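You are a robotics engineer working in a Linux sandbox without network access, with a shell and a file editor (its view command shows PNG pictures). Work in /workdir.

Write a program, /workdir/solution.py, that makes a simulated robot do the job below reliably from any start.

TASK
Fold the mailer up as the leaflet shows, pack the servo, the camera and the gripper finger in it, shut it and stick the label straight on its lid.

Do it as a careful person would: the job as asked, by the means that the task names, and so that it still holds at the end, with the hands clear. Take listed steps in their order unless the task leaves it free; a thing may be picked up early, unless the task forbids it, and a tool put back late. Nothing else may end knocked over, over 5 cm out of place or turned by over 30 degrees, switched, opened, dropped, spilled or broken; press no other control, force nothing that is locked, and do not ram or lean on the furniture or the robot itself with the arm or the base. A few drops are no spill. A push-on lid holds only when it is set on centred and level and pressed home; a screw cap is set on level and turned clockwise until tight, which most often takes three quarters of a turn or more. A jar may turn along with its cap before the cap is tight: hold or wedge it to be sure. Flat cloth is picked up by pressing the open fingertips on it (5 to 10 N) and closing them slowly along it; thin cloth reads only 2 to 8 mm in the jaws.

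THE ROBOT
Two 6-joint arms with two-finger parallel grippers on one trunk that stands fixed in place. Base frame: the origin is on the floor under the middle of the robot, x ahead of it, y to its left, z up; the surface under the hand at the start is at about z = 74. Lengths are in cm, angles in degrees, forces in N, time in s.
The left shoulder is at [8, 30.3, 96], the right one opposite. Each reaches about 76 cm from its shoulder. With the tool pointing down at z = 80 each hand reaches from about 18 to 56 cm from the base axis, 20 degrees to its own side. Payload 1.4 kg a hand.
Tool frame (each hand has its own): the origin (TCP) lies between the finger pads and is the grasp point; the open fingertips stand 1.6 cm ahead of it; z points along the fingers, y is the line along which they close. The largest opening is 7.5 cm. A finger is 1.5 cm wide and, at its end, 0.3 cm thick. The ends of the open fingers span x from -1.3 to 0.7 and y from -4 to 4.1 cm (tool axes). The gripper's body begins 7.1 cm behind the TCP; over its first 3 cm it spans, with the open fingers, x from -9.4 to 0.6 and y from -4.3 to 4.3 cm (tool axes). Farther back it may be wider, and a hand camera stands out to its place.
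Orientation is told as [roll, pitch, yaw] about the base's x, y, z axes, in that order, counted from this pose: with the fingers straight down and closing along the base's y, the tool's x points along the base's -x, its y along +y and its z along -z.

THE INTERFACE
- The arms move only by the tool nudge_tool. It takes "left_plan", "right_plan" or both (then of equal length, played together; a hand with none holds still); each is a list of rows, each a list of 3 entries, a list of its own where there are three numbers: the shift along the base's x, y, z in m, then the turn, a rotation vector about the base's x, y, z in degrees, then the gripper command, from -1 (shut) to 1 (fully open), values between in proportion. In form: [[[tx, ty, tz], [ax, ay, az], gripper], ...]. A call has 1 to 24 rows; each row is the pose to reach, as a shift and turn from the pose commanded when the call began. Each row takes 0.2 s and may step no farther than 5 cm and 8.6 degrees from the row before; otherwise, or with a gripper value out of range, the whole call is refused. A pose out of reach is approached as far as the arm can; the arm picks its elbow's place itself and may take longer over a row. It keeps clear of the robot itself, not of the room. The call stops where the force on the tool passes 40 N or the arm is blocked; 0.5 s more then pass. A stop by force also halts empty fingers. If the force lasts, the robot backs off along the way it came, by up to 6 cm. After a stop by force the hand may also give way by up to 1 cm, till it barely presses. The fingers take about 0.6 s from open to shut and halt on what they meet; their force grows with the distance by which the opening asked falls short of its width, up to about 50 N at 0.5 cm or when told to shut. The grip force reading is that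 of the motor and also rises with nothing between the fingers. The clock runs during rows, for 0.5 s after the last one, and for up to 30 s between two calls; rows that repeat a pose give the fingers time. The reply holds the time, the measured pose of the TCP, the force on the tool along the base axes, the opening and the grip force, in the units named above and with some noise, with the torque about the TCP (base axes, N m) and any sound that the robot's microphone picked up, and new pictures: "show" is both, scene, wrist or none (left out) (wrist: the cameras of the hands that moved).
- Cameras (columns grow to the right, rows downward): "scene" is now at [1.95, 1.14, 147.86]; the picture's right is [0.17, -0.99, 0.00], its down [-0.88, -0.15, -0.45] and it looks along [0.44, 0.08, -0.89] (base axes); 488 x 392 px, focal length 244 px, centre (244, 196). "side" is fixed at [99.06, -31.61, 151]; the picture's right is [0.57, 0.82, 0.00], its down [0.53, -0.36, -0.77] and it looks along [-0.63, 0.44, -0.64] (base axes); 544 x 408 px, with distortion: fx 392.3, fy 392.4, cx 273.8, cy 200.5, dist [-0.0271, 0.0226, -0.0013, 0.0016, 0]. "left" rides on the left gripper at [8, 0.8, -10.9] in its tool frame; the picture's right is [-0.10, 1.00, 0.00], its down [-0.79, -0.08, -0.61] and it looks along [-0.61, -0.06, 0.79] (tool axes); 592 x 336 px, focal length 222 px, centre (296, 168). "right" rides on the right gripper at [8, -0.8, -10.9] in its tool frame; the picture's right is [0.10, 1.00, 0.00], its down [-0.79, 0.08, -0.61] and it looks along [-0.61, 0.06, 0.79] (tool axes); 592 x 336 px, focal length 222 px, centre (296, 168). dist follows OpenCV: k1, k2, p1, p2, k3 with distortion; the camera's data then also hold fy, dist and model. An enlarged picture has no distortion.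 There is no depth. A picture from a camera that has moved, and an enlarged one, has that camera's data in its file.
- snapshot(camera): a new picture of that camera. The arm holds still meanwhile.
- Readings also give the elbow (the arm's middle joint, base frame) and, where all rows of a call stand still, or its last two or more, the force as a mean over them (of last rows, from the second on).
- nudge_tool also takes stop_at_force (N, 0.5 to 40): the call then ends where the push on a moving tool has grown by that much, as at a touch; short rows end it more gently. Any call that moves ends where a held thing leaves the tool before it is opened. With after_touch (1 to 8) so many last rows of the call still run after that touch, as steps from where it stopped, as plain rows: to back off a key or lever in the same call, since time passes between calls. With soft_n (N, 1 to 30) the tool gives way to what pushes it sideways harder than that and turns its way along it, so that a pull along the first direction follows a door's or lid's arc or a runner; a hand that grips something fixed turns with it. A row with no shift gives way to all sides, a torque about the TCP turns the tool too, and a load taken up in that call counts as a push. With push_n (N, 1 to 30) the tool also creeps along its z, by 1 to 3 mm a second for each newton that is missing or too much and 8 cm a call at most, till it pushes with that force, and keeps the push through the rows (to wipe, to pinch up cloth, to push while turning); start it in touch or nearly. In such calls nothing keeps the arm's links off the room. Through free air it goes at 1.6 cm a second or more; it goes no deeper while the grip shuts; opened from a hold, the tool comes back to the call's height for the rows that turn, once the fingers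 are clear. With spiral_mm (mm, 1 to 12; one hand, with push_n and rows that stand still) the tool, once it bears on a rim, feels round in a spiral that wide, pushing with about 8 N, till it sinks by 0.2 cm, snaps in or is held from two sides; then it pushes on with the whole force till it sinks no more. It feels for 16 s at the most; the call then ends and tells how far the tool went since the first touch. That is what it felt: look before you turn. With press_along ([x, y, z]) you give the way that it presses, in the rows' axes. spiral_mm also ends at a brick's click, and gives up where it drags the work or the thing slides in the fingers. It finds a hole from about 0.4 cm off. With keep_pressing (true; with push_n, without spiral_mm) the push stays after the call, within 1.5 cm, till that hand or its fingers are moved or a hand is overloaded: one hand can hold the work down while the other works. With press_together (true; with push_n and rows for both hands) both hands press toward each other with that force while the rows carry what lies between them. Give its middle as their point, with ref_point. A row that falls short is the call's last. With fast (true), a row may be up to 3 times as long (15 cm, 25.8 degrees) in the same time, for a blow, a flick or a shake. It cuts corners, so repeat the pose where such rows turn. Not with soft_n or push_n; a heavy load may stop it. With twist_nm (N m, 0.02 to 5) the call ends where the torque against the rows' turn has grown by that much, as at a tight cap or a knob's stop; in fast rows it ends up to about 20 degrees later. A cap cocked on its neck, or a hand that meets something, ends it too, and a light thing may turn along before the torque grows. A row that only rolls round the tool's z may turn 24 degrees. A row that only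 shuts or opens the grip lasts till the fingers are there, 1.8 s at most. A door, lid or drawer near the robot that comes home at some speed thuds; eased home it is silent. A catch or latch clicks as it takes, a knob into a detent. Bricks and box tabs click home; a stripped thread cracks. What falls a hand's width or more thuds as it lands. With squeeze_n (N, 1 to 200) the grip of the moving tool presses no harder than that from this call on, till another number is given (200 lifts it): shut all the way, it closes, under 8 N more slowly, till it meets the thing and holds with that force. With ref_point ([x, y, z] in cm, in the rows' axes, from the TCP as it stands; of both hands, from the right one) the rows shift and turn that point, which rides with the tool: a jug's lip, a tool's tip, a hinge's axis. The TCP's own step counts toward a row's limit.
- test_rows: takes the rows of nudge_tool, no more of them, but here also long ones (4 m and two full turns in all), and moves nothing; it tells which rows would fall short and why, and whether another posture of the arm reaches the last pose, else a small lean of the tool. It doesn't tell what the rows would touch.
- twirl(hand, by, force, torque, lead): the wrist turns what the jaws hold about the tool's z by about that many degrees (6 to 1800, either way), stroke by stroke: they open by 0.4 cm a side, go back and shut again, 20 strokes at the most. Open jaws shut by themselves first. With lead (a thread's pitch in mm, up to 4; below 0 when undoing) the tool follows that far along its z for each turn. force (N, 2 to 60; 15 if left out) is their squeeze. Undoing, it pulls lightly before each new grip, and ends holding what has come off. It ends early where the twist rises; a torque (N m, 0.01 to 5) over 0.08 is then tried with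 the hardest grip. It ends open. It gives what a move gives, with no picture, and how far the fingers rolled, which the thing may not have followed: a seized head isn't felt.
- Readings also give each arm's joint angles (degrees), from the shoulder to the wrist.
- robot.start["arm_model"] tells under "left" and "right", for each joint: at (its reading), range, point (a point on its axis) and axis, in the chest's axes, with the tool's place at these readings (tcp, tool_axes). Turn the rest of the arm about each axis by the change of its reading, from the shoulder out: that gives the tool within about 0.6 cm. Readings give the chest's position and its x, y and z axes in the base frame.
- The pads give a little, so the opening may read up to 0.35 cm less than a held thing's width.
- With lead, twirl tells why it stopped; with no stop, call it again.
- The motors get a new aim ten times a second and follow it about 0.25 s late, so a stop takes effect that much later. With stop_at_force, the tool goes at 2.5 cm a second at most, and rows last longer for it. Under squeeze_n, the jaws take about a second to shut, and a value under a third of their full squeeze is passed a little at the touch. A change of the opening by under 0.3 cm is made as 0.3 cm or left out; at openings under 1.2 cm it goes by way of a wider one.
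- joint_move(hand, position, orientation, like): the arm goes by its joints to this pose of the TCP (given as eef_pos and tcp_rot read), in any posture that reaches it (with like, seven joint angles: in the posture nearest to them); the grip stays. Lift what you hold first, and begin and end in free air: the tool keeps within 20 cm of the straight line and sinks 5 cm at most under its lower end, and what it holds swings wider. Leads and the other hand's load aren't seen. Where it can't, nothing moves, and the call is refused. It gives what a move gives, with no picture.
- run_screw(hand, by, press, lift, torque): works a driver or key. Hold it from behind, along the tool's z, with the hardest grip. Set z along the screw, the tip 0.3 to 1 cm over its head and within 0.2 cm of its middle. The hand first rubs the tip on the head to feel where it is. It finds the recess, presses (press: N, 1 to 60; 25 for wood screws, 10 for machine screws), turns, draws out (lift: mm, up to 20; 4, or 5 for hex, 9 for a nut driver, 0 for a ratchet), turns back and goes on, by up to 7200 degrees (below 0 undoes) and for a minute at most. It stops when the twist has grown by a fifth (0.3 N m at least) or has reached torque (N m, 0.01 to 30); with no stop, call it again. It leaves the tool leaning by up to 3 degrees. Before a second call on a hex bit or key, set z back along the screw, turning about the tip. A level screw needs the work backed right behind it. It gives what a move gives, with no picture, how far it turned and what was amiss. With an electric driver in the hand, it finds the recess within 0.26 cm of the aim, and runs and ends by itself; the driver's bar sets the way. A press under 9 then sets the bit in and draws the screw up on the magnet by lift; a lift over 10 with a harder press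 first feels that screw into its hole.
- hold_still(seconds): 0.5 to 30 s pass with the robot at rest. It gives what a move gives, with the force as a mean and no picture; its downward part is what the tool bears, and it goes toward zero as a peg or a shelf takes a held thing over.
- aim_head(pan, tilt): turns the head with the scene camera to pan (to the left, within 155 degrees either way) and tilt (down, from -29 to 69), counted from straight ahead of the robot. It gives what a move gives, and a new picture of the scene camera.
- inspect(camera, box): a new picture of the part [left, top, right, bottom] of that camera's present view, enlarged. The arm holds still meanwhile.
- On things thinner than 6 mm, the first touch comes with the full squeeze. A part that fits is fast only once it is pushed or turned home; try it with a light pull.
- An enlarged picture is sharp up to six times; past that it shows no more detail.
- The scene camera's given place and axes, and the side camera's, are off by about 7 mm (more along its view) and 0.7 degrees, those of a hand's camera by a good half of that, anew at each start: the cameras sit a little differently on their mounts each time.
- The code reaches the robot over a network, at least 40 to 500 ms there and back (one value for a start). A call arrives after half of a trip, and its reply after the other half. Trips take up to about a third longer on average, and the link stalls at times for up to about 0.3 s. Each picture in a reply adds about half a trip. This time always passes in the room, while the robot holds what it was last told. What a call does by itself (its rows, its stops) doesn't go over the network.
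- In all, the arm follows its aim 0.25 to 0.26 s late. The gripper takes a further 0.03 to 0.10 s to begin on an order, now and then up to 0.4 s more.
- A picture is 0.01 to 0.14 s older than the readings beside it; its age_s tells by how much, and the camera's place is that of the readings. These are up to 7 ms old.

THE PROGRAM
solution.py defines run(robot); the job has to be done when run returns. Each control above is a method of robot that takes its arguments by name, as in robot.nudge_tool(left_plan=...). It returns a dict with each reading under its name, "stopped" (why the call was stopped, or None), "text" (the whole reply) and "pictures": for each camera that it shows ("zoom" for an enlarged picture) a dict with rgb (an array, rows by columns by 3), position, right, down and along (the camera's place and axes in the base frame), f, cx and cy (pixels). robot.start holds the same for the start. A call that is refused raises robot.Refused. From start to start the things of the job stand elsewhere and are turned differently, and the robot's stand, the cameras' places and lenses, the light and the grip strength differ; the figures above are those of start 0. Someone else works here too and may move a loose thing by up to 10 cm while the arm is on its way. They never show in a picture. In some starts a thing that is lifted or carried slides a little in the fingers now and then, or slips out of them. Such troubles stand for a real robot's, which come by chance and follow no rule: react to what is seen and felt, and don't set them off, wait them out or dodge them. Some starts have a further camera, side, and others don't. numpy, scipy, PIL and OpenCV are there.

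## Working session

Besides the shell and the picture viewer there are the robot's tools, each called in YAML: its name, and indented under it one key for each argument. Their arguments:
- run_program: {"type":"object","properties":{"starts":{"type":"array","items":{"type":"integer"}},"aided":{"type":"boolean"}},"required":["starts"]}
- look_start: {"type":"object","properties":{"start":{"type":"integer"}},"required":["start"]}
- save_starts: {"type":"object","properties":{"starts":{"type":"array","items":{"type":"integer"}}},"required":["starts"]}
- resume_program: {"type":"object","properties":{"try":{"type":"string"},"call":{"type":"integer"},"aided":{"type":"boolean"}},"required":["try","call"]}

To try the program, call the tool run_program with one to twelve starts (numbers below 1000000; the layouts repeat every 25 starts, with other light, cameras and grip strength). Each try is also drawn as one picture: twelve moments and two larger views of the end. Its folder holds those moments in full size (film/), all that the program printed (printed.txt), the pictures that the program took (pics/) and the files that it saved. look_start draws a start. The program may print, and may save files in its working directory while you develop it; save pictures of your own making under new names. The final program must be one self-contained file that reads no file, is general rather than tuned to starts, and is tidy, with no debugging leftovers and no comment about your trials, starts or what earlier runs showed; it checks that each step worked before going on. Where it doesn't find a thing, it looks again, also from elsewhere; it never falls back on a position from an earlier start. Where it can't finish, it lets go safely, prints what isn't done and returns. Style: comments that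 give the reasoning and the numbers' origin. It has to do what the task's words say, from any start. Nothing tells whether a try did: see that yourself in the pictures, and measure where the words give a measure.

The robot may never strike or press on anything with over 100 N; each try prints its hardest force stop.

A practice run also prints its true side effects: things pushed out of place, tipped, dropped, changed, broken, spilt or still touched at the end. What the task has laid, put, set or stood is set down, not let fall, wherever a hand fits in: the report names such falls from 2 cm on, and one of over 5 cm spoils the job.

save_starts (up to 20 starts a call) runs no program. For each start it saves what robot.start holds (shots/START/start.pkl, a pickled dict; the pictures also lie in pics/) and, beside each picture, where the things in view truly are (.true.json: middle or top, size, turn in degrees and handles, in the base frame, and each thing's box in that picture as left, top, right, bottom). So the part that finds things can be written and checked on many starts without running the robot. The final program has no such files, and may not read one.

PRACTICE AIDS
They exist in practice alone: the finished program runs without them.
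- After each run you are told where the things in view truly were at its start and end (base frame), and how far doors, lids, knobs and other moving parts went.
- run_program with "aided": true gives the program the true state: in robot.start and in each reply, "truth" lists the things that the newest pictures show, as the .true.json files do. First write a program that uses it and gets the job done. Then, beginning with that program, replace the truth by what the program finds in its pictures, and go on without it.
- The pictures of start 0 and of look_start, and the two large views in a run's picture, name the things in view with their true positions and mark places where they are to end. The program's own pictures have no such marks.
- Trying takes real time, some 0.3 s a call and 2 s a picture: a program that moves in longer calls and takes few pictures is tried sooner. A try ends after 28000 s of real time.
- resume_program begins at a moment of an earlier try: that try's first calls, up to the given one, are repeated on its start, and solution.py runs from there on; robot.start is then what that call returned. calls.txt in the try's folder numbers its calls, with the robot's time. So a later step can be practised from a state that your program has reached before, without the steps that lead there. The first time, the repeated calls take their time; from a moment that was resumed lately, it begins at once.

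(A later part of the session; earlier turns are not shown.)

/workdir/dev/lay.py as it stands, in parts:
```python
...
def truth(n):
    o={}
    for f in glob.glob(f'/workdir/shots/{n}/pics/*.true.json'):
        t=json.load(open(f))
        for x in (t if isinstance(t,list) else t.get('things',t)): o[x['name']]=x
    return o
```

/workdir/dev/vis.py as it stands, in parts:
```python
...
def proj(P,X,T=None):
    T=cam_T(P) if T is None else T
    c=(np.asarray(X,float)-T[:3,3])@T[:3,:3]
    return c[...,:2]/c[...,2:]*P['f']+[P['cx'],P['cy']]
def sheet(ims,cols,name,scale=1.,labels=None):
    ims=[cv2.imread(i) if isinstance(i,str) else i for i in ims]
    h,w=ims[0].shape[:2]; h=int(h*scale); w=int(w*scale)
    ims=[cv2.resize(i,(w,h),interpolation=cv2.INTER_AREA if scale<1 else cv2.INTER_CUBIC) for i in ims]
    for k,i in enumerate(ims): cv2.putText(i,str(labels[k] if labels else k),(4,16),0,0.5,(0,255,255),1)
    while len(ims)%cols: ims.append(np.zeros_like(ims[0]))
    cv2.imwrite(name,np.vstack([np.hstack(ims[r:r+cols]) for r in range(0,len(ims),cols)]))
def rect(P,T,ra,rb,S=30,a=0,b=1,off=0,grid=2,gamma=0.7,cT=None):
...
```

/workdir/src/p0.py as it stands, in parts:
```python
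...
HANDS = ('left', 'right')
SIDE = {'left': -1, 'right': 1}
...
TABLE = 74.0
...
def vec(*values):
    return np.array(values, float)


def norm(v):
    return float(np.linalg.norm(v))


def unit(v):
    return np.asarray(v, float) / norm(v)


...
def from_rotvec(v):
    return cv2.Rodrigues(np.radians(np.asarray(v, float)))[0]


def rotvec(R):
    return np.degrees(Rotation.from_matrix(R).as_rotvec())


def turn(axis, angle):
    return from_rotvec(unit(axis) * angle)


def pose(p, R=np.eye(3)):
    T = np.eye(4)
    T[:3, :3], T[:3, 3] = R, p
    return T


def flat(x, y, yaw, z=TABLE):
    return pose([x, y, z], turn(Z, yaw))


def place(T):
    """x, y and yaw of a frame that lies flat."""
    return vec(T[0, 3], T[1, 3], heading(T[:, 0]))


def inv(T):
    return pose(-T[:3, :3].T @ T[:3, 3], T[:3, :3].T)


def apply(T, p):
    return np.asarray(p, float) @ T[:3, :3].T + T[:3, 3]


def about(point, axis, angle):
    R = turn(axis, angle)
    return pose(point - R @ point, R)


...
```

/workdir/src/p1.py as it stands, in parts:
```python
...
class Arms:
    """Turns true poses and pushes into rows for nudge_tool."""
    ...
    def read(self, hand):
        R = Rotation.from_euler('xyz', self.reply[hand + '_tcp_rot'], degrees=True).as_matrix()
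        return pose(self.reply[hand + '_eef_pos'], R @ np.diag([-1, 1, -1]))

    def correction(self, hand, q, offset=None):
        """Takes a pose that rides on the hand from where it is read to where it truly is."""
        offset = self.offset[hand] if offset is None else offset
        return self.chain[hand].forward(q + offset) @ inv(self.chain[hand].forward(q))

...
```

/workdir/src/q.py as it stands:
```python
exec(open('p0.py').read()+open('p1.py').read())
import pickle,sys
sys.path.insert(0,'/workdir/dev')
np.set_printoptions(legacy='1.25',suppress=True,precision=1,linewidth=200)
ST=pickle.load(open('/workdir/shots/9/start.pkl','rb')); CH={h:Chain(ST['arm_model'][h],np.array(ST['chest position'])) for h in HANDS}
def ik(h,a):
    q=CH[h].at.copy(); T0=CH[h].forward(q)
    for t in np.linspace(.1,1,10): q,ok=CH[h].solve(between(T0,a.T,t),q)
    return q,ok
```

run_program:
  starts: [13,2,8]
  aided: true

```text
start 13: the program ran to its end; ended at 52 s after 32 calls; force stops 0; side effects: none; picture: runs/064_start13/film.png
truly, at the start (base frame, cm): mailer middle [42.4, -11.1, 74.1], turned 11.0 degrees; servo middle [27.7, 30.7, 74.9], turned 35.0 degrees; mailer inside top [42.4, -10.7, 74.3], turned 11.0 degrees; camera middle [37.2, 29.1, 74.9], turned -50.0 degrees; gripper finger middle [47.8, 28.8, 74.9], turned -98.0 degrees; label middle [36.9, -34.7, 81.5], turned -128.0 degrees; mailer left outer wall middle [29.4, -13.6, 74.1], turned to -0.0 degrees (shut 90.0, open 0.0); mailer left wall top middle [25.8, -14.3, 74.1], turned to -0.0 degrees (shut 90.0, open 0.0); mailer left inner wall middle [22.1, -15.0, 74.1], turned to -0.0 degrees (shut 90.0, open 0.0); mailer left front ear middle [32.2, -22.7, 74.1],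 turned to -0.0 degrees (shut 90.0, open 0.0); mailer left back ear middle [28.6, -4.2, 74.1], turned to 0.0 degrees (shut 90.0, open 0.0); mailer tuck flap middle [37.1, 16.3, 74.1], turned to -0.0 degrees (shut 90.0, open 0.0); mailer front wall middle [44.2, -20.5, 74.1], turned to 0.0 degrees (shut 90.0, open 0.0); mailer back wall middle [40.6, -1.7, 74.1], turned to -0.0 degrees (shut 90.0, open 0.0); mailer left lid wing middle [27.8, 5.4, 74.1], turned to 0.0 degrees (shut 90.0, open 0.0); mailer lid middle [38.8, 7.5, 74.1], turned to -0.0 degrees (shut 90.0, open 0.0)
truly, at the end (base frame, cm): mailer middle [45.0, -14.9, 74.2], turned -48.0 degrees; servo middle [27.7, 30.7, 74.9], turned 35.0 degrees; mailer inside top [45.3, -14.7, 74.3], turned -48.0 degrees; camera middle [37.2, 29.1, 74.9], turned -50.0 degrees; gripper finger middle [47.8, 28.8, 74.9], turned -98.0 degrees; label middle [36.9, -34.7, 81.5], turned -128.0 degrees; mailer front wall middle [37.9, -21.3, 74.1], turned to 0.0 degrees (shut 90.0, open 0.0); mailer left back ear middle [43.7, 0.5, 74.2], turned to -0.0 degrees (shut 90.0, open 0.0); mailer left lid wing middle [51.5, 6.1, 74.2], turned to 0.2 degrees (shut 90.0, open 0.0); mailer left front ear middle [29.8, -12.2, 74.2], turned to 0.1 degrees (shut 90.0, open 0.0); mailer back wall middle [52.1, -8.5, 74.2], turned to -0.0 degrees (shut 90.0, open 0.0); mailer lid middle [59.0, -2.2, 74.2], turned to 0.0 degrees (shut 90.0, open 0.0); mailer left outer wall middle [36.1, -5.1, 74.2], turned to 0.0 degrees (shut 90.0, open 0.0); mailer left wall top middle [33.6, -2.3, 74.2], turned to 0.0 degrees (shut 90.0, open 0.0); mailer right front ear middle [46.2, -30.3, 74.2], turned to 0.1 degrees (shut 90.0, open 0.0); mailer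 left inner wall middle [31.1, 0.4, 74.2], turned to 0.0 degrees (shut 90.0, open 0.0)
truly, parts that move: mailer left outer wall turns from 90 (shut) to 0 (open) degrees: -0 at the start, -0 to 0.1 on the way, 0 at the end; mailer left wall top turns from 90 (shut) to 0 (open) degrees: -0 at the start, -0 to -0 on the way, 0 at the end; mailer left inner wall turns from 90 (shut) to 0 (open) degrees: -0 at the start, -0 to -0 on the way, 0 at the end; mailer left front ear turns from 90 (shut) to 0 (open) degrees: -0 at the start, -0 to 0.1 on the way, 0.1 at the end; mailer left back ear turns from 90 (shut) to 0 (open) degrees: 0 at the start, -0.1 to 0.2 on the way, -0 at the end; mailer tuck flap turns from 90 (shut) to 0 (open) degrees: -0 at the start, -0 to 0.1 on the way, 0.1 at the end; mailer front wall turns from 90 (shut) to 0 (open) degrees: 0 at the start, 0 to 0 on the way, 0 at the end; mailer back wall turns from 90 (shut) to 0 (open) degrees: -0 at the start, -0.1 to -0 on the way, -0 at the end

start 2: the program ran to its end; ended at 50 s after 32 calls; force stops 0; side effects: none; picture: runs/064_start2/film.png
truly, at the start (base frame, cm): mailer middle [47.7, -8.1, 74.1], turned 33.0 degrees; servo middle [38.4, 31.2, 74.9], turned 81.0 degrees; mailer inside top [47.4, -7.7, 74.3], turned 33.0 degrees; camera middle [51.1, 39.9, 74.9], turned 95.0 degrees; gripper finger middle [62.5, 33.0, 74.9], turned 26.0 degrees; label middle [65.7, -31.1, 81.5], turned -82.0 degrees; mailer tuck flap middle [32.4, 15.3, 74.1], turned to -0.0 degrees (shut 90.0, open 0.0); mailer lid middle [37.3, 7.8, 74.1], turned to -0.0 degrees (shut 90.0, open 0.0); mailer right lid wing middle [46.7, 14.0, 74.1], turned to 0.0 degrees (shut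 90.0, open 0.0); mailer left lid wing middle [27.9, 1.7, 74.1], turned to 0.0 degrees (shut 90.0, open 0.0); mailer back wall middle [42.4, -0.1, 74.1], turned to -0.0 degrees (shut 90.0, open 0.0); mailer right back ear middle [52.8, 6.5, 74.1], turned to 0.0 degrees (shut 90.0, open 0.0); mailer left inner wall middle [30.4, -19.4, 74.1], turned to -0.0 degrees (shut 90.0, open 0.0); mailer left front ear middle [42.5, -22.7, 74.1], turned to -0.0 degrees (shut 90.0, open 0.0); mailer left back ear middle [32.3, -6.9, 74.1], turned to 0.0 degrees (shut 90.0, open 0.0); mailer left wall top middle [33.4, -17.4, 74.1], turned to -0.0 degrees (shut 90.0, open 0.0)
truly, at the end (base frame, cm): mailer middle [49.5, -12.4, 74.2], turned -16.0 degrees; servo middle [38.4, 31.2, 74.9], turned 81.0 degrees; mailer inside top [49.6, -12.0, 74.3], turned -16.0 degrees; camera middle [51.1, 39.9, 74.9], turned 95.0 degrees; gripper finger middle [62.5, 33.0, 74.9], turned 26.0 degrees; label middle [65.7, -31.1, 81.5], turned -82.0 degrees; mailer lid middle [54.7, 5.8, 74.2], turned to 0.0 degrees (shut 90.0, open 0.0); mailer left front ear middle [35.1, -18.0, 74.2], turned to 0.1 degrees (shut 90.0, open 0.0); mailer back wall middle [52.1, -3.2, 74.2], turned to -0.0 degrees (shut 90.0, open 0.0); mailer front wall middle [46.9, -21.5, 74.2], turned to 0.0 degrees (shut 90.0, open 0.0); mailer left lid wing middle [44.0, 9.0, 74.2], turned to 0.3 degrees (shut 90.0, open 0.0); mailer left outer wall middle [36.8, -8.7, 74.2], turned to 0.0 degrees (shut 90.0, open 0.0); mailer tuck flap middle [57.2, 14.5, 74.2], turned to 0.6 degrees (shut 90.0, open 0.0); mailer left wall top middle [33.2, -7.7, 74.2], turned to -0.0 degrees (shut 90.0, open 0.0); mailer left back ear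 middle [40.3, 0.1, 74.2], turned to 0.3 degrees (shut 90.0, open 0.0); mailer right lid wing middle [65.6, 2.8, 74.2], turned to 0.2 degrees (shut 90.0, open 0.0)
truly, parts that move: mailer tuck flap turns from 90 (shut) to 0 (open) degrees: -0 at the start, -0 to 0.6 on the way, 0.6 at the end; mailer lid turns from 90 (shut) to 0 (open) degrees: -0 at the start, -0 to -0 on the way, 0 at the end; mailer right lid wing turns from 90 (shut) to 0 (open) degrees: 0 at the start, 0 to 0.2 on the way, 0.2 at the end; mailer left lid wing turns from 90 (shut) to 0 (open) degrees: 0 at the start, 0 to 0.3 on the way, 0.3 at the end; mailer back wall turns from 90 (shut) to 0 (open) degrees: -0 at the start, -0 to -0 on the way, -0 at the end; mailer right back ear turns from 90 (shut) to 0 (open) degrees: 0 at the start, 0 to 0.1 on the way, 0.1 at the end; mailer left inner wall turns from 90 (shut) to 0 (open) degrees: -0 at the start, -0 to -0 on the way, -0 at the end; mailer left front ear turns from 90 (shut) to 0 (open) degrees: -0 at the start, -0 to 0.1 on the way, 0.1 at the end

start 8: the program ran to its end; ended at 21 s after 10 calls; force stops 0; side effects: none; picture: runs/064_start8/film.png
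truly, at the start (base frame, cm): mailer middle [34.5, -18.1, 74.1], turned -77.0 degrees; servo middle [39.2, 15.8, 74.9], turned 118.0 degrees; mailer inside top [34.9, -18.0, 74.3], turned -77.0 degrees; camera middle [44.5, 23.9, 74.9], turned -2.0 degrees; gripper finger middle [52.7, 11.8, 74.9], turned 35.0 degrees; label middle [54.9, -36.8, 81.5], turned -113.0 degrees; mailer left inner wall middle [30.0, 2.1, 74.1], turned to 0.0 degrees (shut 90.0, open 0.0); mailer left wall top middle [30.8, -1.5, 74.1], turned to 0.0 degrees (shut 90.0, open 0.0); mailer left outer wall middle [31.6, -5.1, 74.1], turned to 0.0 degrees (shut 90.0, open 0.0); mailer left back ear middle [41.0, -4.0, 74.1], turned to 0.0 degrees (shut 90.0, open 0.0); mailer front wall middle [25.2, -20.2, 74.1], turned to 0.0 degrees (shut 90.0, open 0.0); mailer left front ear middle [22.6, -8.2, 74.1], turned to -0.0 degrees (shut 90.0, open 0.0); mailer right front ear middle [28.0, -32.1, 74.1], turned to -0.0 degrees (shut 90.0, open 0.0); mailer left lid wing middle [50.6, -2.9, 74.1], turned to 0.0 degrees (shut 90.0, open 0.0); mailer right outer wall middle [37.4, -31.0, 74.1], turned to 0.0 degrees (shut 90.0, open 0.0); mailer back wall middle [43.9, -16.0, 74.1], turned to -0.0 degrees (shut 90.0, open 0.0)
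truly, at the end (base frame, cm): mailer middle [34.5, -18.1, 74.1], turned -77.0 degrees; servo middle [39.2, 15.8, 74.9], turned 118.0 degrees; mailer inside top [34.9, -18.0, 74.3], turned -77.0 degrees; camera middle [44.5, 23.9, 74.9], turned -2.0 degrees; gripper finger middle [52.7, 11.8, 74.9], turned 35.0 degrees; label middle [54.9, -36.8, 81.5], turned -113.0 degrees; mailer right outer wall middle [37.4, -31.0, 74.1], turned to 0.0 degrees (shut 90.0, open 0.0); mailer back wall middle [43.9, -16.0, 74.1], turned to -0.0 degrees (shut 90.0, open 0.0); mailer right back ear middle [46.4, -28.0, 74.1], turned to 0.0 degrees (shut 90.0, open 0.0); mailer right wall top middle [38.3, -34.6, 74.1], turned to 0.0 degrees (shut 90.0, open 0.0); mailer front wall middle [25.2, -20.2, 74.1], turned to 0.0 degrees (shut 90.0, open 0.0); mailer right front ear middle [28.0, -32.1, 74.1], turned to -0.0 degrees (shut 90.0, open 0.0); mailer right inner wall middle [39.1, -38.2, 74.1], turned to 0.0 degrees (shut 90.0, open 0.0); mailer right lid wing middle [55.5, -24.9, 74.1], turned to 0.0 degrees (shut 90.0, open 0.0); mailer lid middle [53.0, -13.9, 74.1], turned to -0.0 degrees (shut 90.0, open 0.0); mailer left back ear middle [41.0, -4.0, 74.1], turned to 0.0 degrees (shut 90.0, open 0.0)
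truly, parts that move: mailer left inner wall turns from 90 (shut) to 0 (open) degrees: 0 at the start, 0 to 0 on the way, 0 at the end; mailer left wall top turns from 90 (shut) to 0 (open) degrees: 0 at the start, 0 to 0 on the way, 0 at the end; mailer left outer wall turns from 90 (shut) to 0 (open) degrees: 0 at the start, 0 to 0 on the way, 0 at the end; mailer left back ear turns from 90 (shut) to 0 (open) degrees: 0 at the start, 0 to 0 on the way, 0 at the end; mailer front wall turns from 90 (shut) to 0 (open) degrees: 0 at the start, 0 to 0 on the way, 0 at the end; mailer left front ear turns from 90 (shut) to 0 (open) degrees: -0 at the start, -0 to -0 on the way, -0 at the end; mailer right front ear turns from 90 (shut) to 0 (open) degrees: -0 at the start, -0 to -0 on the way, -0 at the end; mailer left lid wing turns from 90 (shut) to 0 (open) degrees: 0 at the start, 0 to 0 on the way, 0 at the end
```

```bash
cd /workdir; for d in runs/064*; do [ -f $d/log.txt ] && sed "s/'size.*'yaw/yaw/;s/'tilt.*}//;s/array//g" $d/log.txt | cut -c1-200; done; cd dev; python3 - <<'E'
import pickle,glob,cv2
from vis import sheet
ims=[]
for d in sorted(glob.glob('/workdir/runs/064*')):
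    out,_=pickle.load(open(d+'/data.pkl','rb'))
    ims+=[o[2]['rgb'][:,:,::-1].copy() for o in out[:4]]
print([o[2]['rgb'].shape for o in out[:5]])
sheet(ims,4,'t.png',0.9)
E
```

```text
2.5 20 [{'name': 'mailer', 'centre': [43.3, -11.3, 74.2], yaw': 10.0, ] [(([-0.8, -0.5,  0.2]), ([-3.3,  0. ,  5.7])), (([ 3.5, -0.3,  2. ]), ([ 7.4, -0.2,  6.8]))]
2.5 10 [{'name': 'mailer', 'centre': [44.7, -11.1, 74.2], yaw': 8.0, ] [(([-0.7, -0.7,  0.1]), ([-2.8,  0.7,  4.2])), (([ 0.5, -0.2,  0.5]), ([-0.6,  0. ,  3.4]))]
2.5 0 [{'name': 'mailer', 'centre': [45.0, -11.3, 74.2], yaw': 4.0, ] [(([-1.2, -0.5,  0.1]), ([-1.9,  0.1,  4.4])), (([ 1.3, -0.1,  0.6]), ([2.6, 0.2, 1.1]))]
2.5 -10 [{'name': 'mailer', 'centre': [45.1, -11.6, 74.1], yaw': -2.0, ] [(([-1.4, -0.3,  0.1]), ([-2.8,  0.7,  4.2])), (([ 1.3, -0.2,  0.7]), ([1.5, 0.1, 1.5]))]
2.5 -20 [{'name': 'mailer', 'centre': [45.3, -12.0, 74.2], yaw': -8.0, ] [(([-1.5, -0. ,  0. ]), ([-3.7,  1.6,  2.8])), (([ 1.5, -0.2,  0.8]), ([ 1.8, -0.6,  3.6]))]
2.5 -30 [{'name': 'mailer', 'centre': [45.4, -12.4, 74.2], yaw': -15.0, ] [(([-1.5,  0.3,  0.1]), ([-4.1,  0.7,  3.9])), (([ 1.8, -0.3,  0.9]), ([ 3.3, -0.6,  1.6]))]
5 20 [{'name': 'mailer', 'centre': [45.6, -12.5, 74.2], yaw': -16.0, ] [(([-1.9, -0.5,  0.2]), ([-3. ,  0. ,  6.7])), (([ 4.1, -0.4,  2. ]), ([6.5, 1.5, 7.3]))]
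5 10 [{'name': 'mailer', 'centre': [46.5, -13.1, 74.2], yaw': -20.0, ] [(([-2., -1.,  0.]), ([-4.5, -0.1, 10. ])), (([ 1.2, -0.3,  0.5]), ([1.3, 0.9, 3.2]))]
5 0 [{'name': 'mailer', 'centre': [46.2, -13.6, 74.2], yaw': -26.0, ] [(([-2.7, -0.9, -0. ]), ([-5.2, -1.4,  8.2])), (([ 1.6, -0.3,  0.6]), ([2.1, 0.3, 5.9]))]
5 -10 [{'name': 'mailer', 'centre': [45.9, -14.1, 74.2], yaw': -32.0, ] [(([-3.2, -0.6, -0.1]), ([-5. ,  0.3,  8.7])), (([ 1.7, -0.5,  0.7]), ([3.9, 0.1, 1.5]))]
5 -20 [{'name': 'mailer', 'centre': [45.5, -14.7, 74.2], yaw': -40.0, ] [(([-3. , -0.1, -0.1]), ([-5.9,  1.6,  9.8])), (([ 1.7, -0.5,  0.8]), ([ 2.3, -0.7,  2.6]))]
5 -30 [{'name': 'mailer', 'centre': [45.0, -15.1, 74.2], yaw': -47.0, ] [(([-3.3,  0.4, -0. ]), ([-7.5,  3.5,  9.5])), (([ 1.9, -0.7,  0.9]), ([ 3.4, -1.4,  4. ]))]
2.5 20 [{'name': 'mailer', 'centre': [47.8, -8.4, 74.2], yaw': 32.0, ] [(([-1.1, -1. ,  0.9]), ([-5.2,  0.6, 10.1])), (([1. , 0. , 0.5]), ([ 3.7, -0.5,  0.8]))]
2.5 10 [{'name': 'mailer', 'centre': [48.4, -8.7, 74.1], yaw': 27.0, ] [(([-1.3, -1.2,  0.9]), ([-5. ,  0.3,  7.6])), (([ 1.1, -0.1,  0.5]), ([2. , 0.7, 0.8]))]
2.5 0 [{'name': 'mailer', 'centre': [48.9, -8.9, 74.1], yaw': 23.0, ] [(([-1.4, -1.2,  0.9]), ([-4.5,  0.8,  8.1])), (([ 1.1, -0.2,  0.5]), ([2.4, 0.4, 1.9]))]
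2.5 -10 [{'name': 'mailer', 'centre': [49.3, -9.1, 74.1], yaw': 19.0, ] [(([-1.7, -1. ,  0.8]), ([-2.6, -0.8,  6.9])), (([ 0.9, -0.3,  0.4]), ([ 2.5, -0.5,  2.7]))]
2.5 -20 [{'name': 'mailer', 'centre': [49.7, -9.4, 74.2], yaw': 15.0, ] [(([-2. , -0.5,  0.7]), ([-7. ,  1.4,  8.1])), (([ 1. , -0.2,  0.4]), ([2.1, 0.4, 0.8]))]
2.5 -30 [{'name': 'mailer', 'centre': [50.1, -9.8, 74.2], yaw': 9.0, ] [(([-1.8, -0.1,  0.7]), ([-6. ,  1.2,  6.1])), (([ 1.2, -0.2,  0.4]), ([ 2.1, -1. ,  0.9]))]
5 20 [{'name': 'mailer', 'centre': [50.3, -10.5, 74.2], yaw': 5.0, ] [(([-1.5, -0.6,  0.8]), ([-4.6,  0.7, 14.1])), (([1.4, 0.2, 0.4]), ([4.7, 2. , 3. ]))]
5 10 [{'name': 'mailer', 'centre': [50.1, -11.3, 74.2], yaw': 0.0, ] [(([-2.1, -1.1,  0.8]), ([-6.8,  0.8, 13.2])), (([ 1.6, -0.2,  0.4]), ([4. , 1. , 3.1]))]
5 0 [{'name': 'mailer', 'centre': [49.8, -11.9, 74.2], yaw': -6.0, ] [(([-2.5, -1.1,  0.7]), ([-6.2, -0.1, 13.5])), (([ 1.5, -0.5,  0.4]), ([ 3. , -0.4,  1.7]))]
5 -10 [{'name': 'mailer', 'centre': [49.6, -12.4, 74.2], yaw': -12.0, ] [(([-3.1, -0.9,  0.6]), ([-6.7,  1. , 12.5])), (([ 1.4, -0.7,  0.4]), ([4.3, 0.3, 2.2]))]
5 -20 [{'name': 'mailer', 'centre': [49.4, -12.6, 74.2], yaw': -16.0, ] [(([-3.9, -0.4,  0.5]), ([-7.1,  1.6, 11.7])), (([ 1.5, -0.7,  0.4]), ([ 3.1, -1. ,  2.4]))]
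5 -30 [{'name': 'mailer', 'centre': [49.4, -12.6, 74.2], yaw': -16.0, ] [(([-5.5,  0.3,  0.3]), ([-8.2,  2.6, 11.1])), (([ 1.2, -0.5,  0.4]), ([ 1.5, -0.4,  2.4]))]
[(392, 488, 3), (392, 488, 3), (392, 488, 3), (392, 488, 3), (336, 592, 3)]
```

View /workdir/dev/t.png

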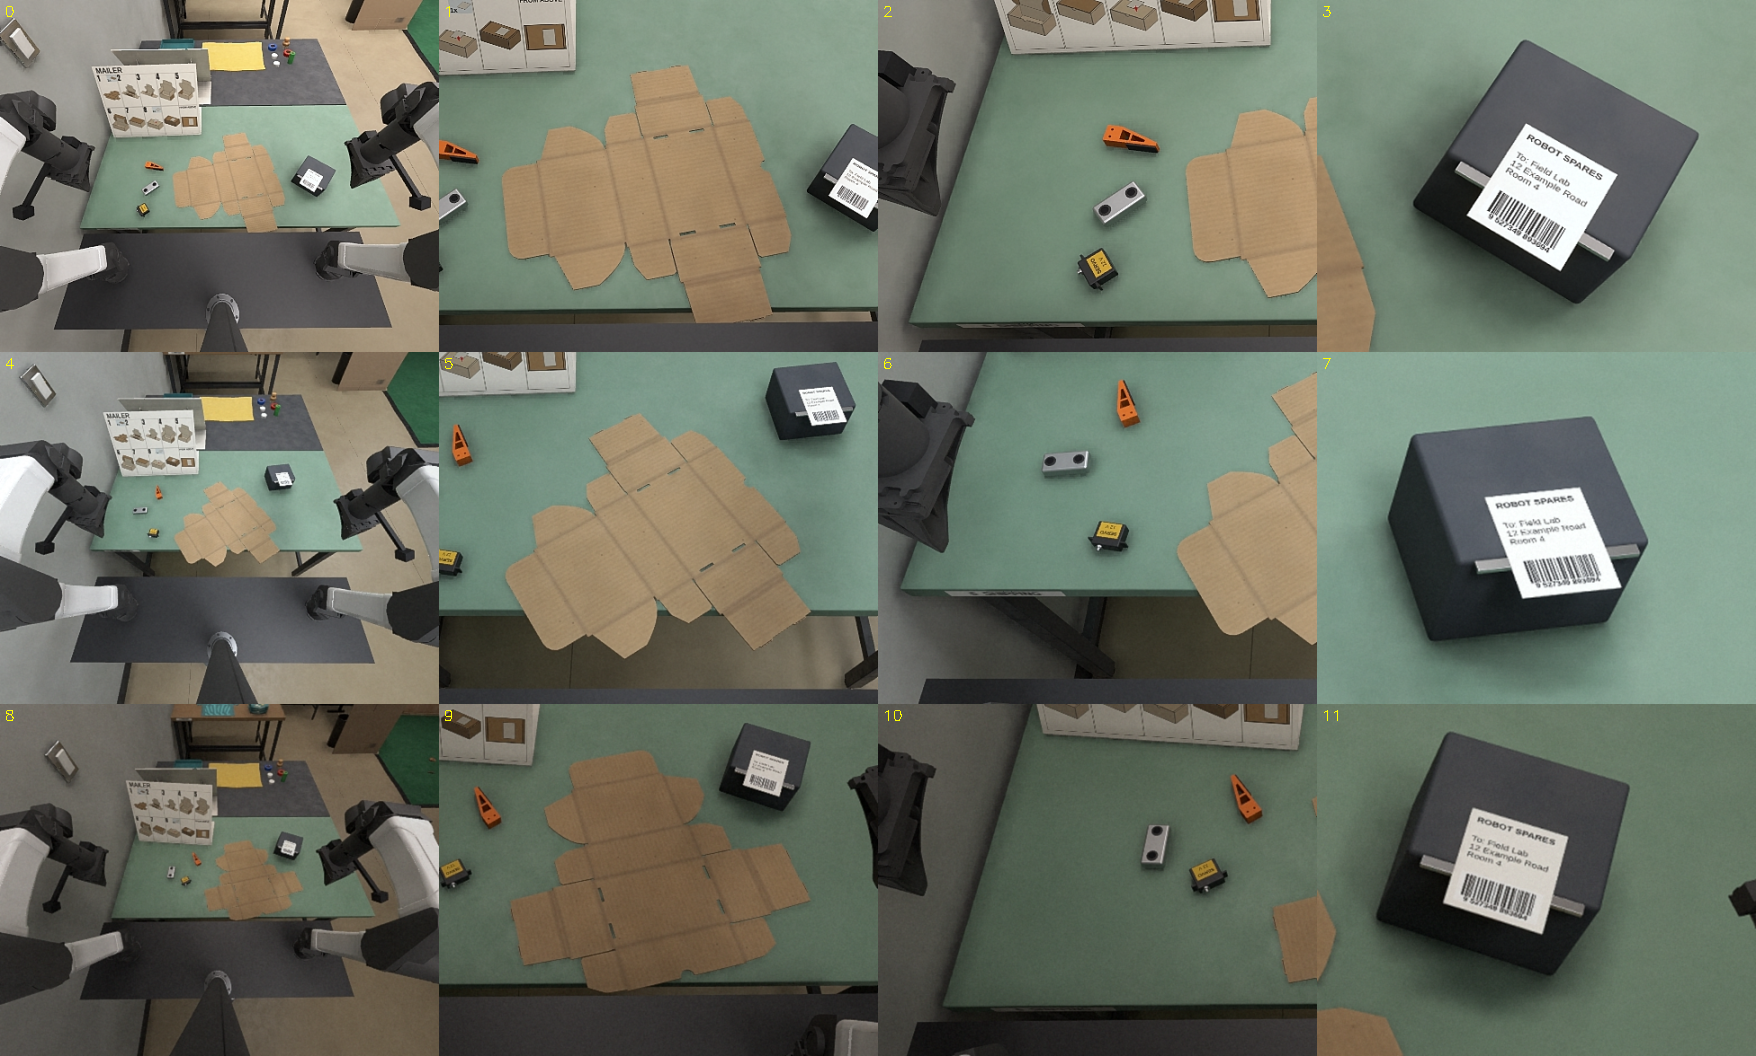

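```bash
cd /workdir/src; python3 - <<'E'
exec(open('q.py').read()); from lay import truth; from vis import proj
np.set_printoptions(precision=2)
for n in range(0,25,2):
    st=pickle.load(open(f'/workdir/shots/{n}/start.pkl','rb')); t=truth(n); o=f'{n:2d}'
    for cam in ('scene','left','right'):
        P=st['pictures'][cam]; f=P['rgb'].astype(float); R,G,B=f[...,0],f[...,1],f[...,2]
        m=(G>1.1*R)&(G>1.03*B)&(G>50); g=np.median(f[m],0)
        M=flat(*t['mailer']['centre'][:2],t['mailer']['yaw']); X=apply(M,[(u,v,.28) for u in range(-8,9,2) for v in range(-11,29,2)]); uv=proj(P,X).astype(int)
        ok=(uv>=0).all(1)&(uv[:,0]<f.shape[1])&(uv[:,1]<f.shape[0]); c=f[uv[ok,1],uv[ok,0]]; c=c[c[:,0]>1.15*c[:,1]]
        c=np.median(c,0) if len(c)>3 else np.full(3,np.nan)
        o+=f' | t{g[1]:.0f} {g[0]/g[1]:.2f} {g[2]/g[1]:.2f} c{c[1]:.0f} {c[0]/c[1]:.2f} {c[2]/c[1]:.2f}'
    print(o)
import glob
from vis import sheet,rect
ims=[]
for d in sorted(glob.glob('/workdir/runs/064*')):
    out,_=pickle.load(open(d+'/data.pkl','rb')); T={t['name']:t for t in out[0][4]}
    for k in ('servo','camera','gripper finger'):
        ims.append(rect(out[2][2],flat(*T[k]['centre'][:2],T[k]['yaw'],75.8),(-5.5,5.5),(-4,4),S=30,grid=1,gamma=0.8))
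sheet(ims,3,'/workdir/dev/t.png')
E
```

```text
 0 | t131 0.82 0.87 c120 1.19 0.76 | t112 0.83 0.86 c127 1.21 0.74 | t146 0.85 0.84 c141 1.23 0.73
 2 | t154 0.82 0.90 c161 1.16 0.78 | t142 0.85 0.89 c160 1.21 0.79 | t144 0.83 0.91 c146 1.17 0.80
 4 | t115 0.83 0.86 c122 1.21 0.75 | t94 0.82 0.86 c100 1.21 0.76 | t133 0.80 0.89 c121 1.17 0.77
 6 | t107 0.85 0.85 c126 1.22 0.73 | t119 0.82 0.86 c125 1.20 0.74 | t148 0.82 0.85 c153 1.20 0.75
 8 | t102 0.85 0.83 c108 1.24 0.73 | t116 0.86 0.84 c118 1.25 0.74 | t126 0.88 0.82 c118 1.30 0.71
10 | t115 0.79 0.90 c114 1.16 0.77 | t110 0.79 0.87 c124 1.16 0.77 | t92 0.80 0.88 c100 1.18 0.76
12 | t151 0.83 0.81 c152 1.17 0.70 | t95 0.67 0.62 c150 1.34 0.66 | t200 0.85 0.82 c176 1.19 0.70
14 | t165 0.84 0.84 c152 1.18 0.72 | t151 0.84 0.83 c162 1.20 0.73 | t147 0.81 0.86 c134 1.16 0.75
16 | t129 0.81 0.91 c121 1.17 0.79 | t148 0.80 0.87 c141 1.16 0.77 | t137 0.88 0.80 c148 1.28 0.71
18 | t131 0.85 0.81 c145 1.23 0.70 | t141 0.87 0.82 c143 1.24 0.72 | t136 0.87 0.84 c139 1.24 0.73
20 | t119 0.85 0.86 c121 1.22 0.74 | t127 0.84 0.86 c139 1.22 0.75 | t133 0.86 0.86 c124 1.24 0.74
22 | t139 0.82 0.86 c133 1.18 0.74 | t120 0.79 0.87 c124 1.15 0.77 | t134 0.84 0.86 c134 1.20 0.74
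24 | t131 0.81 0.89 c137 1.20 0.77 | t121 0.81 0.92 c124 1.17 0.79 | t122 0.80 0.89 c119 1.18 0.77
```

View /workdir/dev/t.png

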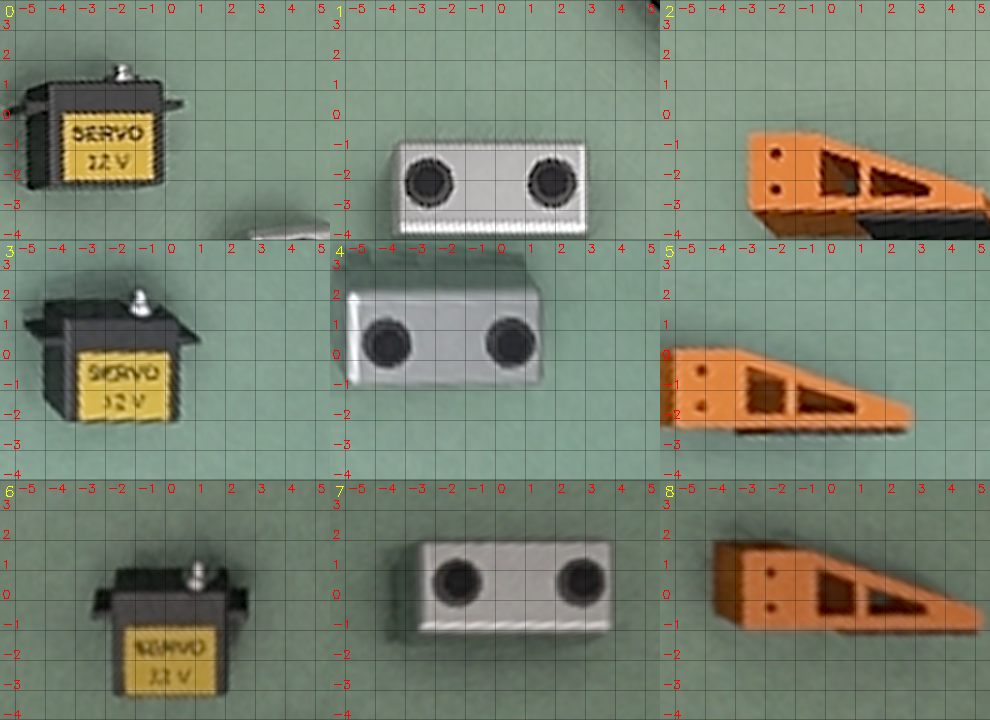

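```bash
cd /workdir/src; cat > p2.py <<'E'

# ---------------------------------------------------------------- the mailer's shape

CARD = 0.28    # its thickness


def cut_panels():
    """name: (parent, a point on the crease, the crease's axis, outline), measured on the blank."""
    def box(u0, u1, v0, v1):
        return [(u0, v0), (u1, v0), (u1, v1), (u0, v1)]

    def mirrored(half):
        return half + [(-u, v) for u, v in half[::-1]]

    panels = {
        'floor': (None, None, None, box(-9.83, 9.83, -6.15, 6.15)),
        'front': ('floor', (0, -6.15), (-1, 0),
                  mirrored([(9.49, -6.15), (9.49, -12.97), (1.1, -12.97), (0.78, -12.2), (0.1, -11.87)])),
        'back': ('floor', (0, 6.15), (1, 0), box(-9.49, 9.49, 6.15, 12.95)),
        'lid': ('back', (0, 12.95), (1, 0), box(-8.72, 8.72, 12.95, 24.89)),
        'flap': ('lid', (0, 24.89), (1, 0),
                 mirrored([(8.22, 24.89), (8.22, 28.8), (7.92, 29.93), (7.1, 30.75), (6, 31.05)]))}
    ear = [(9.49, 6.45), (14.9, 6.45), (15.28, 6.85), (15.28, 11.17), (12.75, 12.52), (9.49, 12.78)]
    wing = [(8.72, 13.2), (10, 13.45), (11.3, 14.15), (12.4, 15.05), (13.6, 16.6), (14.6, 18.2),
            (14.6, 22.15), (8.72, 24.2)]
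    inner = [(17.31, 5.9), (24, 5.55), (24, 4.4), (24.25, 4.2), (24.25, 2.2), (24, 2)]
    for hand, s in SIDE.items():
        for name, parent, crease, outline in (
                ('front ear', 'front', 9.49, [(u, -v) for u, v in ear]),
                ('back ear', 'back', 9.49, ear),
                ('wing', 'lid', 8.72, wing),
                ('wall', 'floor', 9.83, box(9.83, 16.64, -6.28, 6.28)),
                ('rim', f'{hand} wall', 16.64, box(16.64, 17.31, -5.9, 5.9)),
                ('inner', f'{hand} rim', 17.31, inner + [(u, -v) for u, v in inner[::-1]])):
            panels[f'{hand} {name}'] = parent, (s * crease, 0), (0, -s), [(s * u, v) for u, v in outline]
    return panels


PANELS = cut_panels()
OUTLINES = [np.array(panel[3], float) for panel in PANELS.values()]


def folded(M, folds):
    """The frames of all panels, for a floor at M and creases bent by `folds`."""
    frames = {}
    for name, (parent, point, axis, _) in PANELS.items():
        frames[name] = M if parent is None else frames[parent]
        if folds.get(name):
            frames[name] = frames[name] @ about(vec(*point, CARD / 2), vec(*axis, 0), folds[name])
    return np.array(list(frames.values()))


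def along_edges(outlines, spacing=0.6):
    """Points along the outlines' longer edges: the outline's number, the point, the edge's way."""
    found = []
    for i, outline in enumerate(outlines):
        for a, b in zip(outline, np.roll(outline, -1, 0)):
            length = norm(b - a)
            if length > 0.9:
                found += [(i, *(a + s * unit(b - a)), 0, *unit(b - a), 0)
                          for s in np.linspace(0.3, length - 0.3, int(length / spacing))]
    found = np.array(found)
    return found[:, 0].astype(int), found[:, 1:4], found[:, 4:]


EDGE_PANEL, EDGE_POINT, EDGE_WAY = along_edges(OUTLINES)


def carried(frames, panel, points):
    return np.einsum('nij,nj->ni', frames[panel, :3, :3], points) + frames[panel, :3, 3]


def raised(outline, z):
    return np.c_[outline, np.full(len(outline), z)]


def paint(image, corners, value=1):
    """Fills a polygon whose corners are given in pixels from the picture's corner."""
    cv2.fillPoly(image, [np.round(np.clip(corners - 0.5, -4000, 4000) * 16).astype(np.int32)], value, shift=4)


# ---------------------------------------------------------------- pictures

class View:
    """A picture, with colours evened out by the green table top, and its camera's pose."""

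    def __init__(self, picture):
        self.given = pose(picture['position'], np.c_[picture['right'], picture['down'], picture['along']])
        self.T, self.f, self.centre = self.given, picture['f'], vec(picture['cx'], picture['cy'])
        rgb = cv2.GaussianBlur(picture['rgb'].astype(np.float32), (0, 0), 0.7) + 4
        red, blue = rgb[..., 0] / rgb[..., 1], rgb[..., 2] / rgb[..., 1]
        top = (red < 0.92) & (red > 0.72) & (blue < 0.97) & (blue > 0.76) & (rgb[..., 1] > 50)
        # In neutral light the top has 0.83 of its green in red and 0.86 in blue; card 1.2 and 0.75.
        known = top.mean() > 0.02
        self.red = red * (0.83 / np.median(red[top]) if known else 1)
        self.blue = blue * (0.86 / np.median(blue[top]) if known else 1)
        self.light = rgb[..., 1] / (np.median(rgb[..., 1][top]) if known else 130)

    def project(self, points, T=None):
        seen = apply(inv(self.T if T is None else T), points)
        return seen[..., :2] / np.maximum(seen[..., 2:], 1) * self.f + self.centre

    def sample(self, image, pixels, order=1):
        return map_coordinates(image, [pixels[..., 1] - 0.5, pixels[..., 0] - 0.5], order=order, cval=np.nan)

    def colours(self, pixels):
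        """Masks by colour; bounds lie midway between the colours, grey being (1, 1)."""
        red, blue, light = (self.sample(c, pixels) for c in (self.red, self.blue, self.light))
        grey = (np.abs(red - 1.02) < 0.1) & (blue > 0.9)
        return {'seen': ~np.isnan(red),
                'table': (red < 0.92) & (red > 0.7) & (blue < 0.98) & (light > 0.3),
                'card': (red > 1.1) & (red < 1.55) & (blue < 0.88) & (blue > 0.55) & (light > 0.15),
                'yellow': (red > 1) & (red < 1.45) & (blue < 0.55) & (light > 0.5),
                'orange': (red > 1.55) & (light > 0.25),
                'silver': grey & (light > 0.6),
                'white': grey & (light > 1.05),
                'dark': light < 0.55}

    def from_above(self, chart):
        return self.colours(self.project(chart.points()))

    def card_edges(self, frames, reach):
        """Where the mailer's outline passes from card to table, within `reach` pixels.

        Gives the panel and the point on it, the pixel found and the outline's normal there.
        """
        shape = np.zeros(self.red.shape, np.uint8)
        for T, outline in zip(frames, OUTLINES):
            for z in (0, CARD):
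                paint(shape, self.project(apply(T, raised(outline, z))))
        shape = shape.astype(np.float32)
        low, high, ahead = (self.project(carried(frames, EDGE_PANEL, EDGE_POINT + d))
                            for d in (0, CARD * Z, 0.05 * EDGE_WAY))
        normal = (ahead - low)[:, ::-1] * [-1, 1]
        normal /= np.linalg.norm(normal, axis=1)[:, None] + 1e-9
        mid = (low + high) / 2
        margin = 3 + np.abs(((high - low) * normal).sum(1))[:, None] / 2
        normal[self.sample(shape, mid + margin * normal) > 0.5] *= -1
        upper = ((high - low) * normal).sum(1) > 0
        pixel = np.where(upper[:, None], high, low)
        outer = (self.sample(shape, pixel - 3 * normal) > 0.5)
        for d in (2, 3.5, 5):
            outer &= self.sample(shape, pixel + d * normal) < 0.5
        which = np.flatnonzero(outer)
        steps = np.arange(-reach - 3, reach + 3.01, 0.5)
        line = pixel[which, None] + steps[:, None] * normal[which, None]
        colour = self.colours(line)
        # A crossing has card 3 px on its inner side and table 3 px on its outer side.
        crossing = colour['card'][:, :-12] & colour['table'][:, 12:]
        green = 1 / (1 + self.sample(self.red, line))
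        found, offset = [], []
        for i in np.flatnonzero(crossing.any(1)):
            ks = np.flatnonzero(crossing[i])
            run = min(np.split(ks, np.flatnonzero(np.diff(ks) > 1) + 1), key=lambda r: abs(steps[r + 6].mean()))
            k = run[len(run) // 2]
            ramp = green[i, k:k + 13]
            found.append(which[i])
            offset.append(steps[k] + 0.5 * (np.clip((ramp[-1] - ramp) / (ramp[-1] - ramp[0]), 0, 1).sum() - 0.5))
        point = EDGE_POINT[found] + CARD * Z * upper[found, None]
        return EDGE_PANEL[found], point, pixel[found] + np.array(offset)[:, None] * normal[found], normal[found]

    def edge_errors(self, edges, frames, T=None):
        panel, point, pixel, normal = edges
        return ((self.project(carried(frames, panel, point), T) - pixel) * normal).sum(1)


class Chart:
    """A level grid in the base frame; its columns run along x and its rows along y."""

    def __init__(self, low, high, cell, z=TABLE):
        self.low, self.cell, self.z = np.array(low, float), cell, z
        self.shape = tuple(np.round((np.array(high) - self.low) / cell).astype(int)[::-1])

    def points(self):
        rows, columns = np.indices(self.shape)
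        return np.dstack([*np.moveaxis(self.point(np.dstack([columns, rows]) + 0.5), 2, 0),
                          np.full(self.shape, self.z)])

    def point(self, pixel):
        return self.low + np.array(pixel) * self.cell

    def pixel(self, point):
        return (np.array(point)[..., :2] - self.low) / self.cell

    def at(self, image, point):
        pixel = np.clip(self.pixel(point).astype(int), 0, np.array(self.shape[::-1]) - 1)
        return image[pixel[..., 1], pixel[..., 0]]


def stamp(outlines, yaw, cell, half, smear=(0, 0)):
    """Outlines turned by yaw, drawn about the middle of a square of 2 * half + 1 cells."""
    image = np.zeros((2 * half + 1,) * 2, np.uint8)
    for share in np.linspace(0, 1, 1 + int(norm(smear) / cell)):
        for outline in outlines:
            paint(image, (np.array(outline) @ turn(Z, yaw)[:2, :2].T + share * np.array(smear)) / cell + half + 0.5)
    return image.astype(np.float32)


def grown(image, cells):
    return cv2.dilate(image, cv2.getStructuringElement(cv2.MORPH_ELLIPSE, (2 * cells + 1,) * 2))


def overlap(mask, template):
    """At each cell, the share of the template that falls on the mask when centred there."""
    return cv2.filter2D(mask.astype(np.float32), -1, template / template.sum(), borderType=cv2.BORDER_CONSTANT)


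def best_match(chart, yaws, score_at):
    """The best score over all cells and yaws, and the frame that has it."""
    best = -np.inf, None
    for yaw in yaws:
        _, score, _, cell = cv2.minMaxLoc(score_at(yaw))
        if score > best[0]:
            best = score, flat(*chart.point(np.array(cell) + 0.5), yaw)
    return best


def spot_blank(view):
    """The flat blank to about a centimetre: card inside its outline, table around it."""
    chart = Chart((-5, -65), (105, 65), 0.7)
    colour = view.from_above(chart)

    def score_at(yaw):
        inside = stamp(OUTLINES, yaw, chart.cell, 52)
        return (overlap(colour['card'], inside) - 2 * overlap(colour['table'], inside)
                + overlap(colour['table'], grown(inside, 3) - inside))

    score, M = best_match(chart, range(0, 360, 4), score_at)
    return M if score > 1 else None


def nudged(x):
    return pose(x[:3], from_rotvec(x[3:]))


def fit_mailer(views, M, folds, loose=None, reaches=(16, 8, 4, 2.5)):
    """Fits the floor's place, and the creases in `loose` (name: how unsure), to the outline.

    Gives the frame, all creases and the number of outline points that agree to a pixel.
    """
    loose = loose or {}
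    spread = vec(3, 3, 10, *loose.values())

    def state(x):
        return flat(*(place(M) + x[:3]), M[2, 3]), {**folds, **{k: folds.get(k, 0) + d for k, d in zip(loose, x[3:])}}

    def errors(x):
        frames = folded(*state(x))
        return np.concatenate([v.edge_errors(e, frames) for v, e in zip(views, edges)] + [x / spread])

    x = np.zeros(len(spread))
    for reach in reaches:
        edges = [view.card_edges(folded(*state(x)), reach) for view in views]
        x = least_squares(errors, x, loss='cauchy', f_scale=max(0.6, reach / 4), x_scale=spread,
                          max_nfev=15).x
    return *state(x), int((np.abs(errors(x)[:-len(x)]) < 1).sum())


def fit_robot(arms, scene, shots, M):
    """Fits the joints' offsets, the cameras' mounts and the blank to pictures of the flat blank.

    shots holds (hand, joint angles, view). The spreads are the stated errors of the readings
    and mounts. Also gives, for each picture, the number of outline points that agree.
    """
    spread = vec(*[1.5, 1.5, 1.5, 3, 3, 4] * 2, *[0.4] * 18, 3, 3, 5, 0.2)
    spread[24:30] = 0.7
    views = [scene] + [view for _, _, view in shots]

    def state(x):
        offset = dict(zip(HANDS, x[:12].reshape(2, 6)))
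        mount = dict(zip(HANDS + ('scene',), map(nudged, x[12:30].reshape(3, 6))))
        cameras = [scene.given @ mount['scene']]
        cameras += [arms.correction(h, q, offset[h]) @ view.given @ mount[h] for h, q, view in shots]
        return offset, mount, flat(*(place(M) + x[30:33]), TABLE + x[33]), cameras

    def errors(x):
        _, _, blank, cameras = state(x)
        frames = folded(blank, {})
        return [v.edge_errors(e, frames, T) for v, e, T in zip(views, edges, cameras)]

    x = np.zeros(len(spread))
    for reach in (36, 24, 12, 6, 3):
        _, _, blank, cameras = state(x)
        for view, T in zip(views, cameras):
            view.T = T
        edges = [view.card_edges(folded(blank, {}), reach) for view in views]
        # A picture's points err together, so that the known spreads weigh as much as 9 of them.
        x = least_squares(lambda y: np.concatenate(errors(y) + [3 * y / spread]), x, x_scale=spread,
                          loss='soft_l1', f_scale=max(0.7, reach / 6), max_nfev=8).x
    return *state(x)[:3], [int((np.abs(e) < 2).sum()) for e in errors(x)]

E
cat > t1.py <<'E'
exec(open('q.py').read()+open('p2.py').read()); from lay import truth
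import glob,time
from vis import sheet
np.set_printoptions(precision=2)
class R: pass
ims=[]
for d in sorted(glob.glob('/workdir/runs/064*')):
    out,st=pickle.load(open(d+'/data.pkl','rb')); r=R(); r.start=st; A=Arms(r); T={t['name']:t for t in out[0][4]}
    t0=time.time(); M=spot_blank(View(out[0][2])); sc=View(out[1][2]); M,_,n=fit_mailer([sc],M,{})
    print(d[-7:],place(M),n,T['mailer']['centre'],T['mailer']['yaw'],round(time.time()-t0,1))
    shots=[(k,q[k][1],View(p)) for tag,k,p,q,_ in out if tag=='cal']
    off,mount,M,cnt=fit_robot(A,sc,shots,M)
    print(off,place(M),M[2,3],cnt,round(time.time()-t0,1)); print({k:np.r_[m[:3,3],rotvec(m[:3,:3])] for k,m in mount.items()})
    for (h,q,v),o in zip(shots,[o for o in out if o[0]=='cal']):
        v.T=A.correction(h,q,off[h])@v.given@mount[h]; e=v.card_edges(folded(M,{}),4); er=v.edge_errors(e,folded(M,{})); print(f'{np.median(np.abs(er)):.2f}',end=' ')
        if 'start2' in d:
            im=o[2]['rgb'][:,:,::-1].copy()
            for p in v.project(carried(folded(M,{}),e[0],e[1])): cv2.circle(im,(int(p[0]),int(p[1])),1,(0,0,255),-1)
            ims.append(im)
    print()
sheet(ims,4,'/workdir/dev/t.png',0.7)
E
python3 t1.py
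```

```text
start13 [ 41.27 -11.37  11.63] 103 [42.4, -11.1, 74.1] 11.0 1.2
{'left': array([ 0.66, -1.28,  2.35, -2.34, -1.  ,  2.15]), 'right': array([-2.24, -1.32,  2.79,  0.88, -1.87,  2.82])} [ 41.46 -11.93   9.56] 74.07911296453253 [242, 179, 165, 160, 186, 161, 161, 187, 180, 158, 134] 6.4
{'left': array([ 0.05, -0.02,  0.14, -0.13, -0.16, -0.2 ]), 'right': array([-0.09,  0.22, -0.44, -0.1 ,  0.13,  0.18]), 'scene': array([-0.13,  0.46, -0.95,  0.85,  0.3 ,  1.7 ])}
0.22 0.17 0.20 0.23 0.20 0.28 0.31 0.25 0.25 0.21 
_start2 [47.09 -9.03 32.75] 140 [47.7, -8.1, 74.1] 33.0 1.0
{'left': array([-1.52, -1.71,  2.13,  3.2 ,  0.84,  3.01]), 'right': array([ 1.66, -1.58,  1.56, -0.06,  0.83, -1.18])} [46.52 -7.   34.81] 74.63909747722154 [182, 113, 75, 117, 131, 137, 125, 157, 141, 96, 63] 6.6
{'left': array([-0.32,  0.64,  0.86,  0.21, -0.04, -0.02]), 'right': array([-0.05,  0.47, -0.36,  0.53,  0.03,  0.04]), 'scene': array([-0.03,  0.97, -2.  ,  0.19, -1.17, -1.58])}
0.32 0.45 0.27 0.31 0.19 0.28 0.49 0.43 0.38 0.43 
_start8 [ 35.98 -17.07 -76.6 ] 84 [34.5, -18.1, 74.1] -77.0 1.1
{'left': array([ 1.71, -1.18,  1.24, -5.22, -2.18,  2.6 ]), 'right': array([-2.62, -0.5 ,  1.24,  0.24, -0.2 , -3.34])} [ 34.2  -19.42 -79.69] 74.15770121352644 [238, 137, 192, 102, 161, 141, 103, 140, 227, 140, 112] 7.1
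{'left': array([-0.05,  0.1 , -0.57, -0.1 , -0.98, -0.11]), 'right': array([-0.04,  0.57, -0.16, -0.43, -0.09, -0.07]), 'scene': array([ 0.05, -0.14, -1.81, -0.52,  1.75,  2.41])}
0.37 0.16 0.42 0.30 0.14 0.30 0.25 0.23 0.31 0.31 
```

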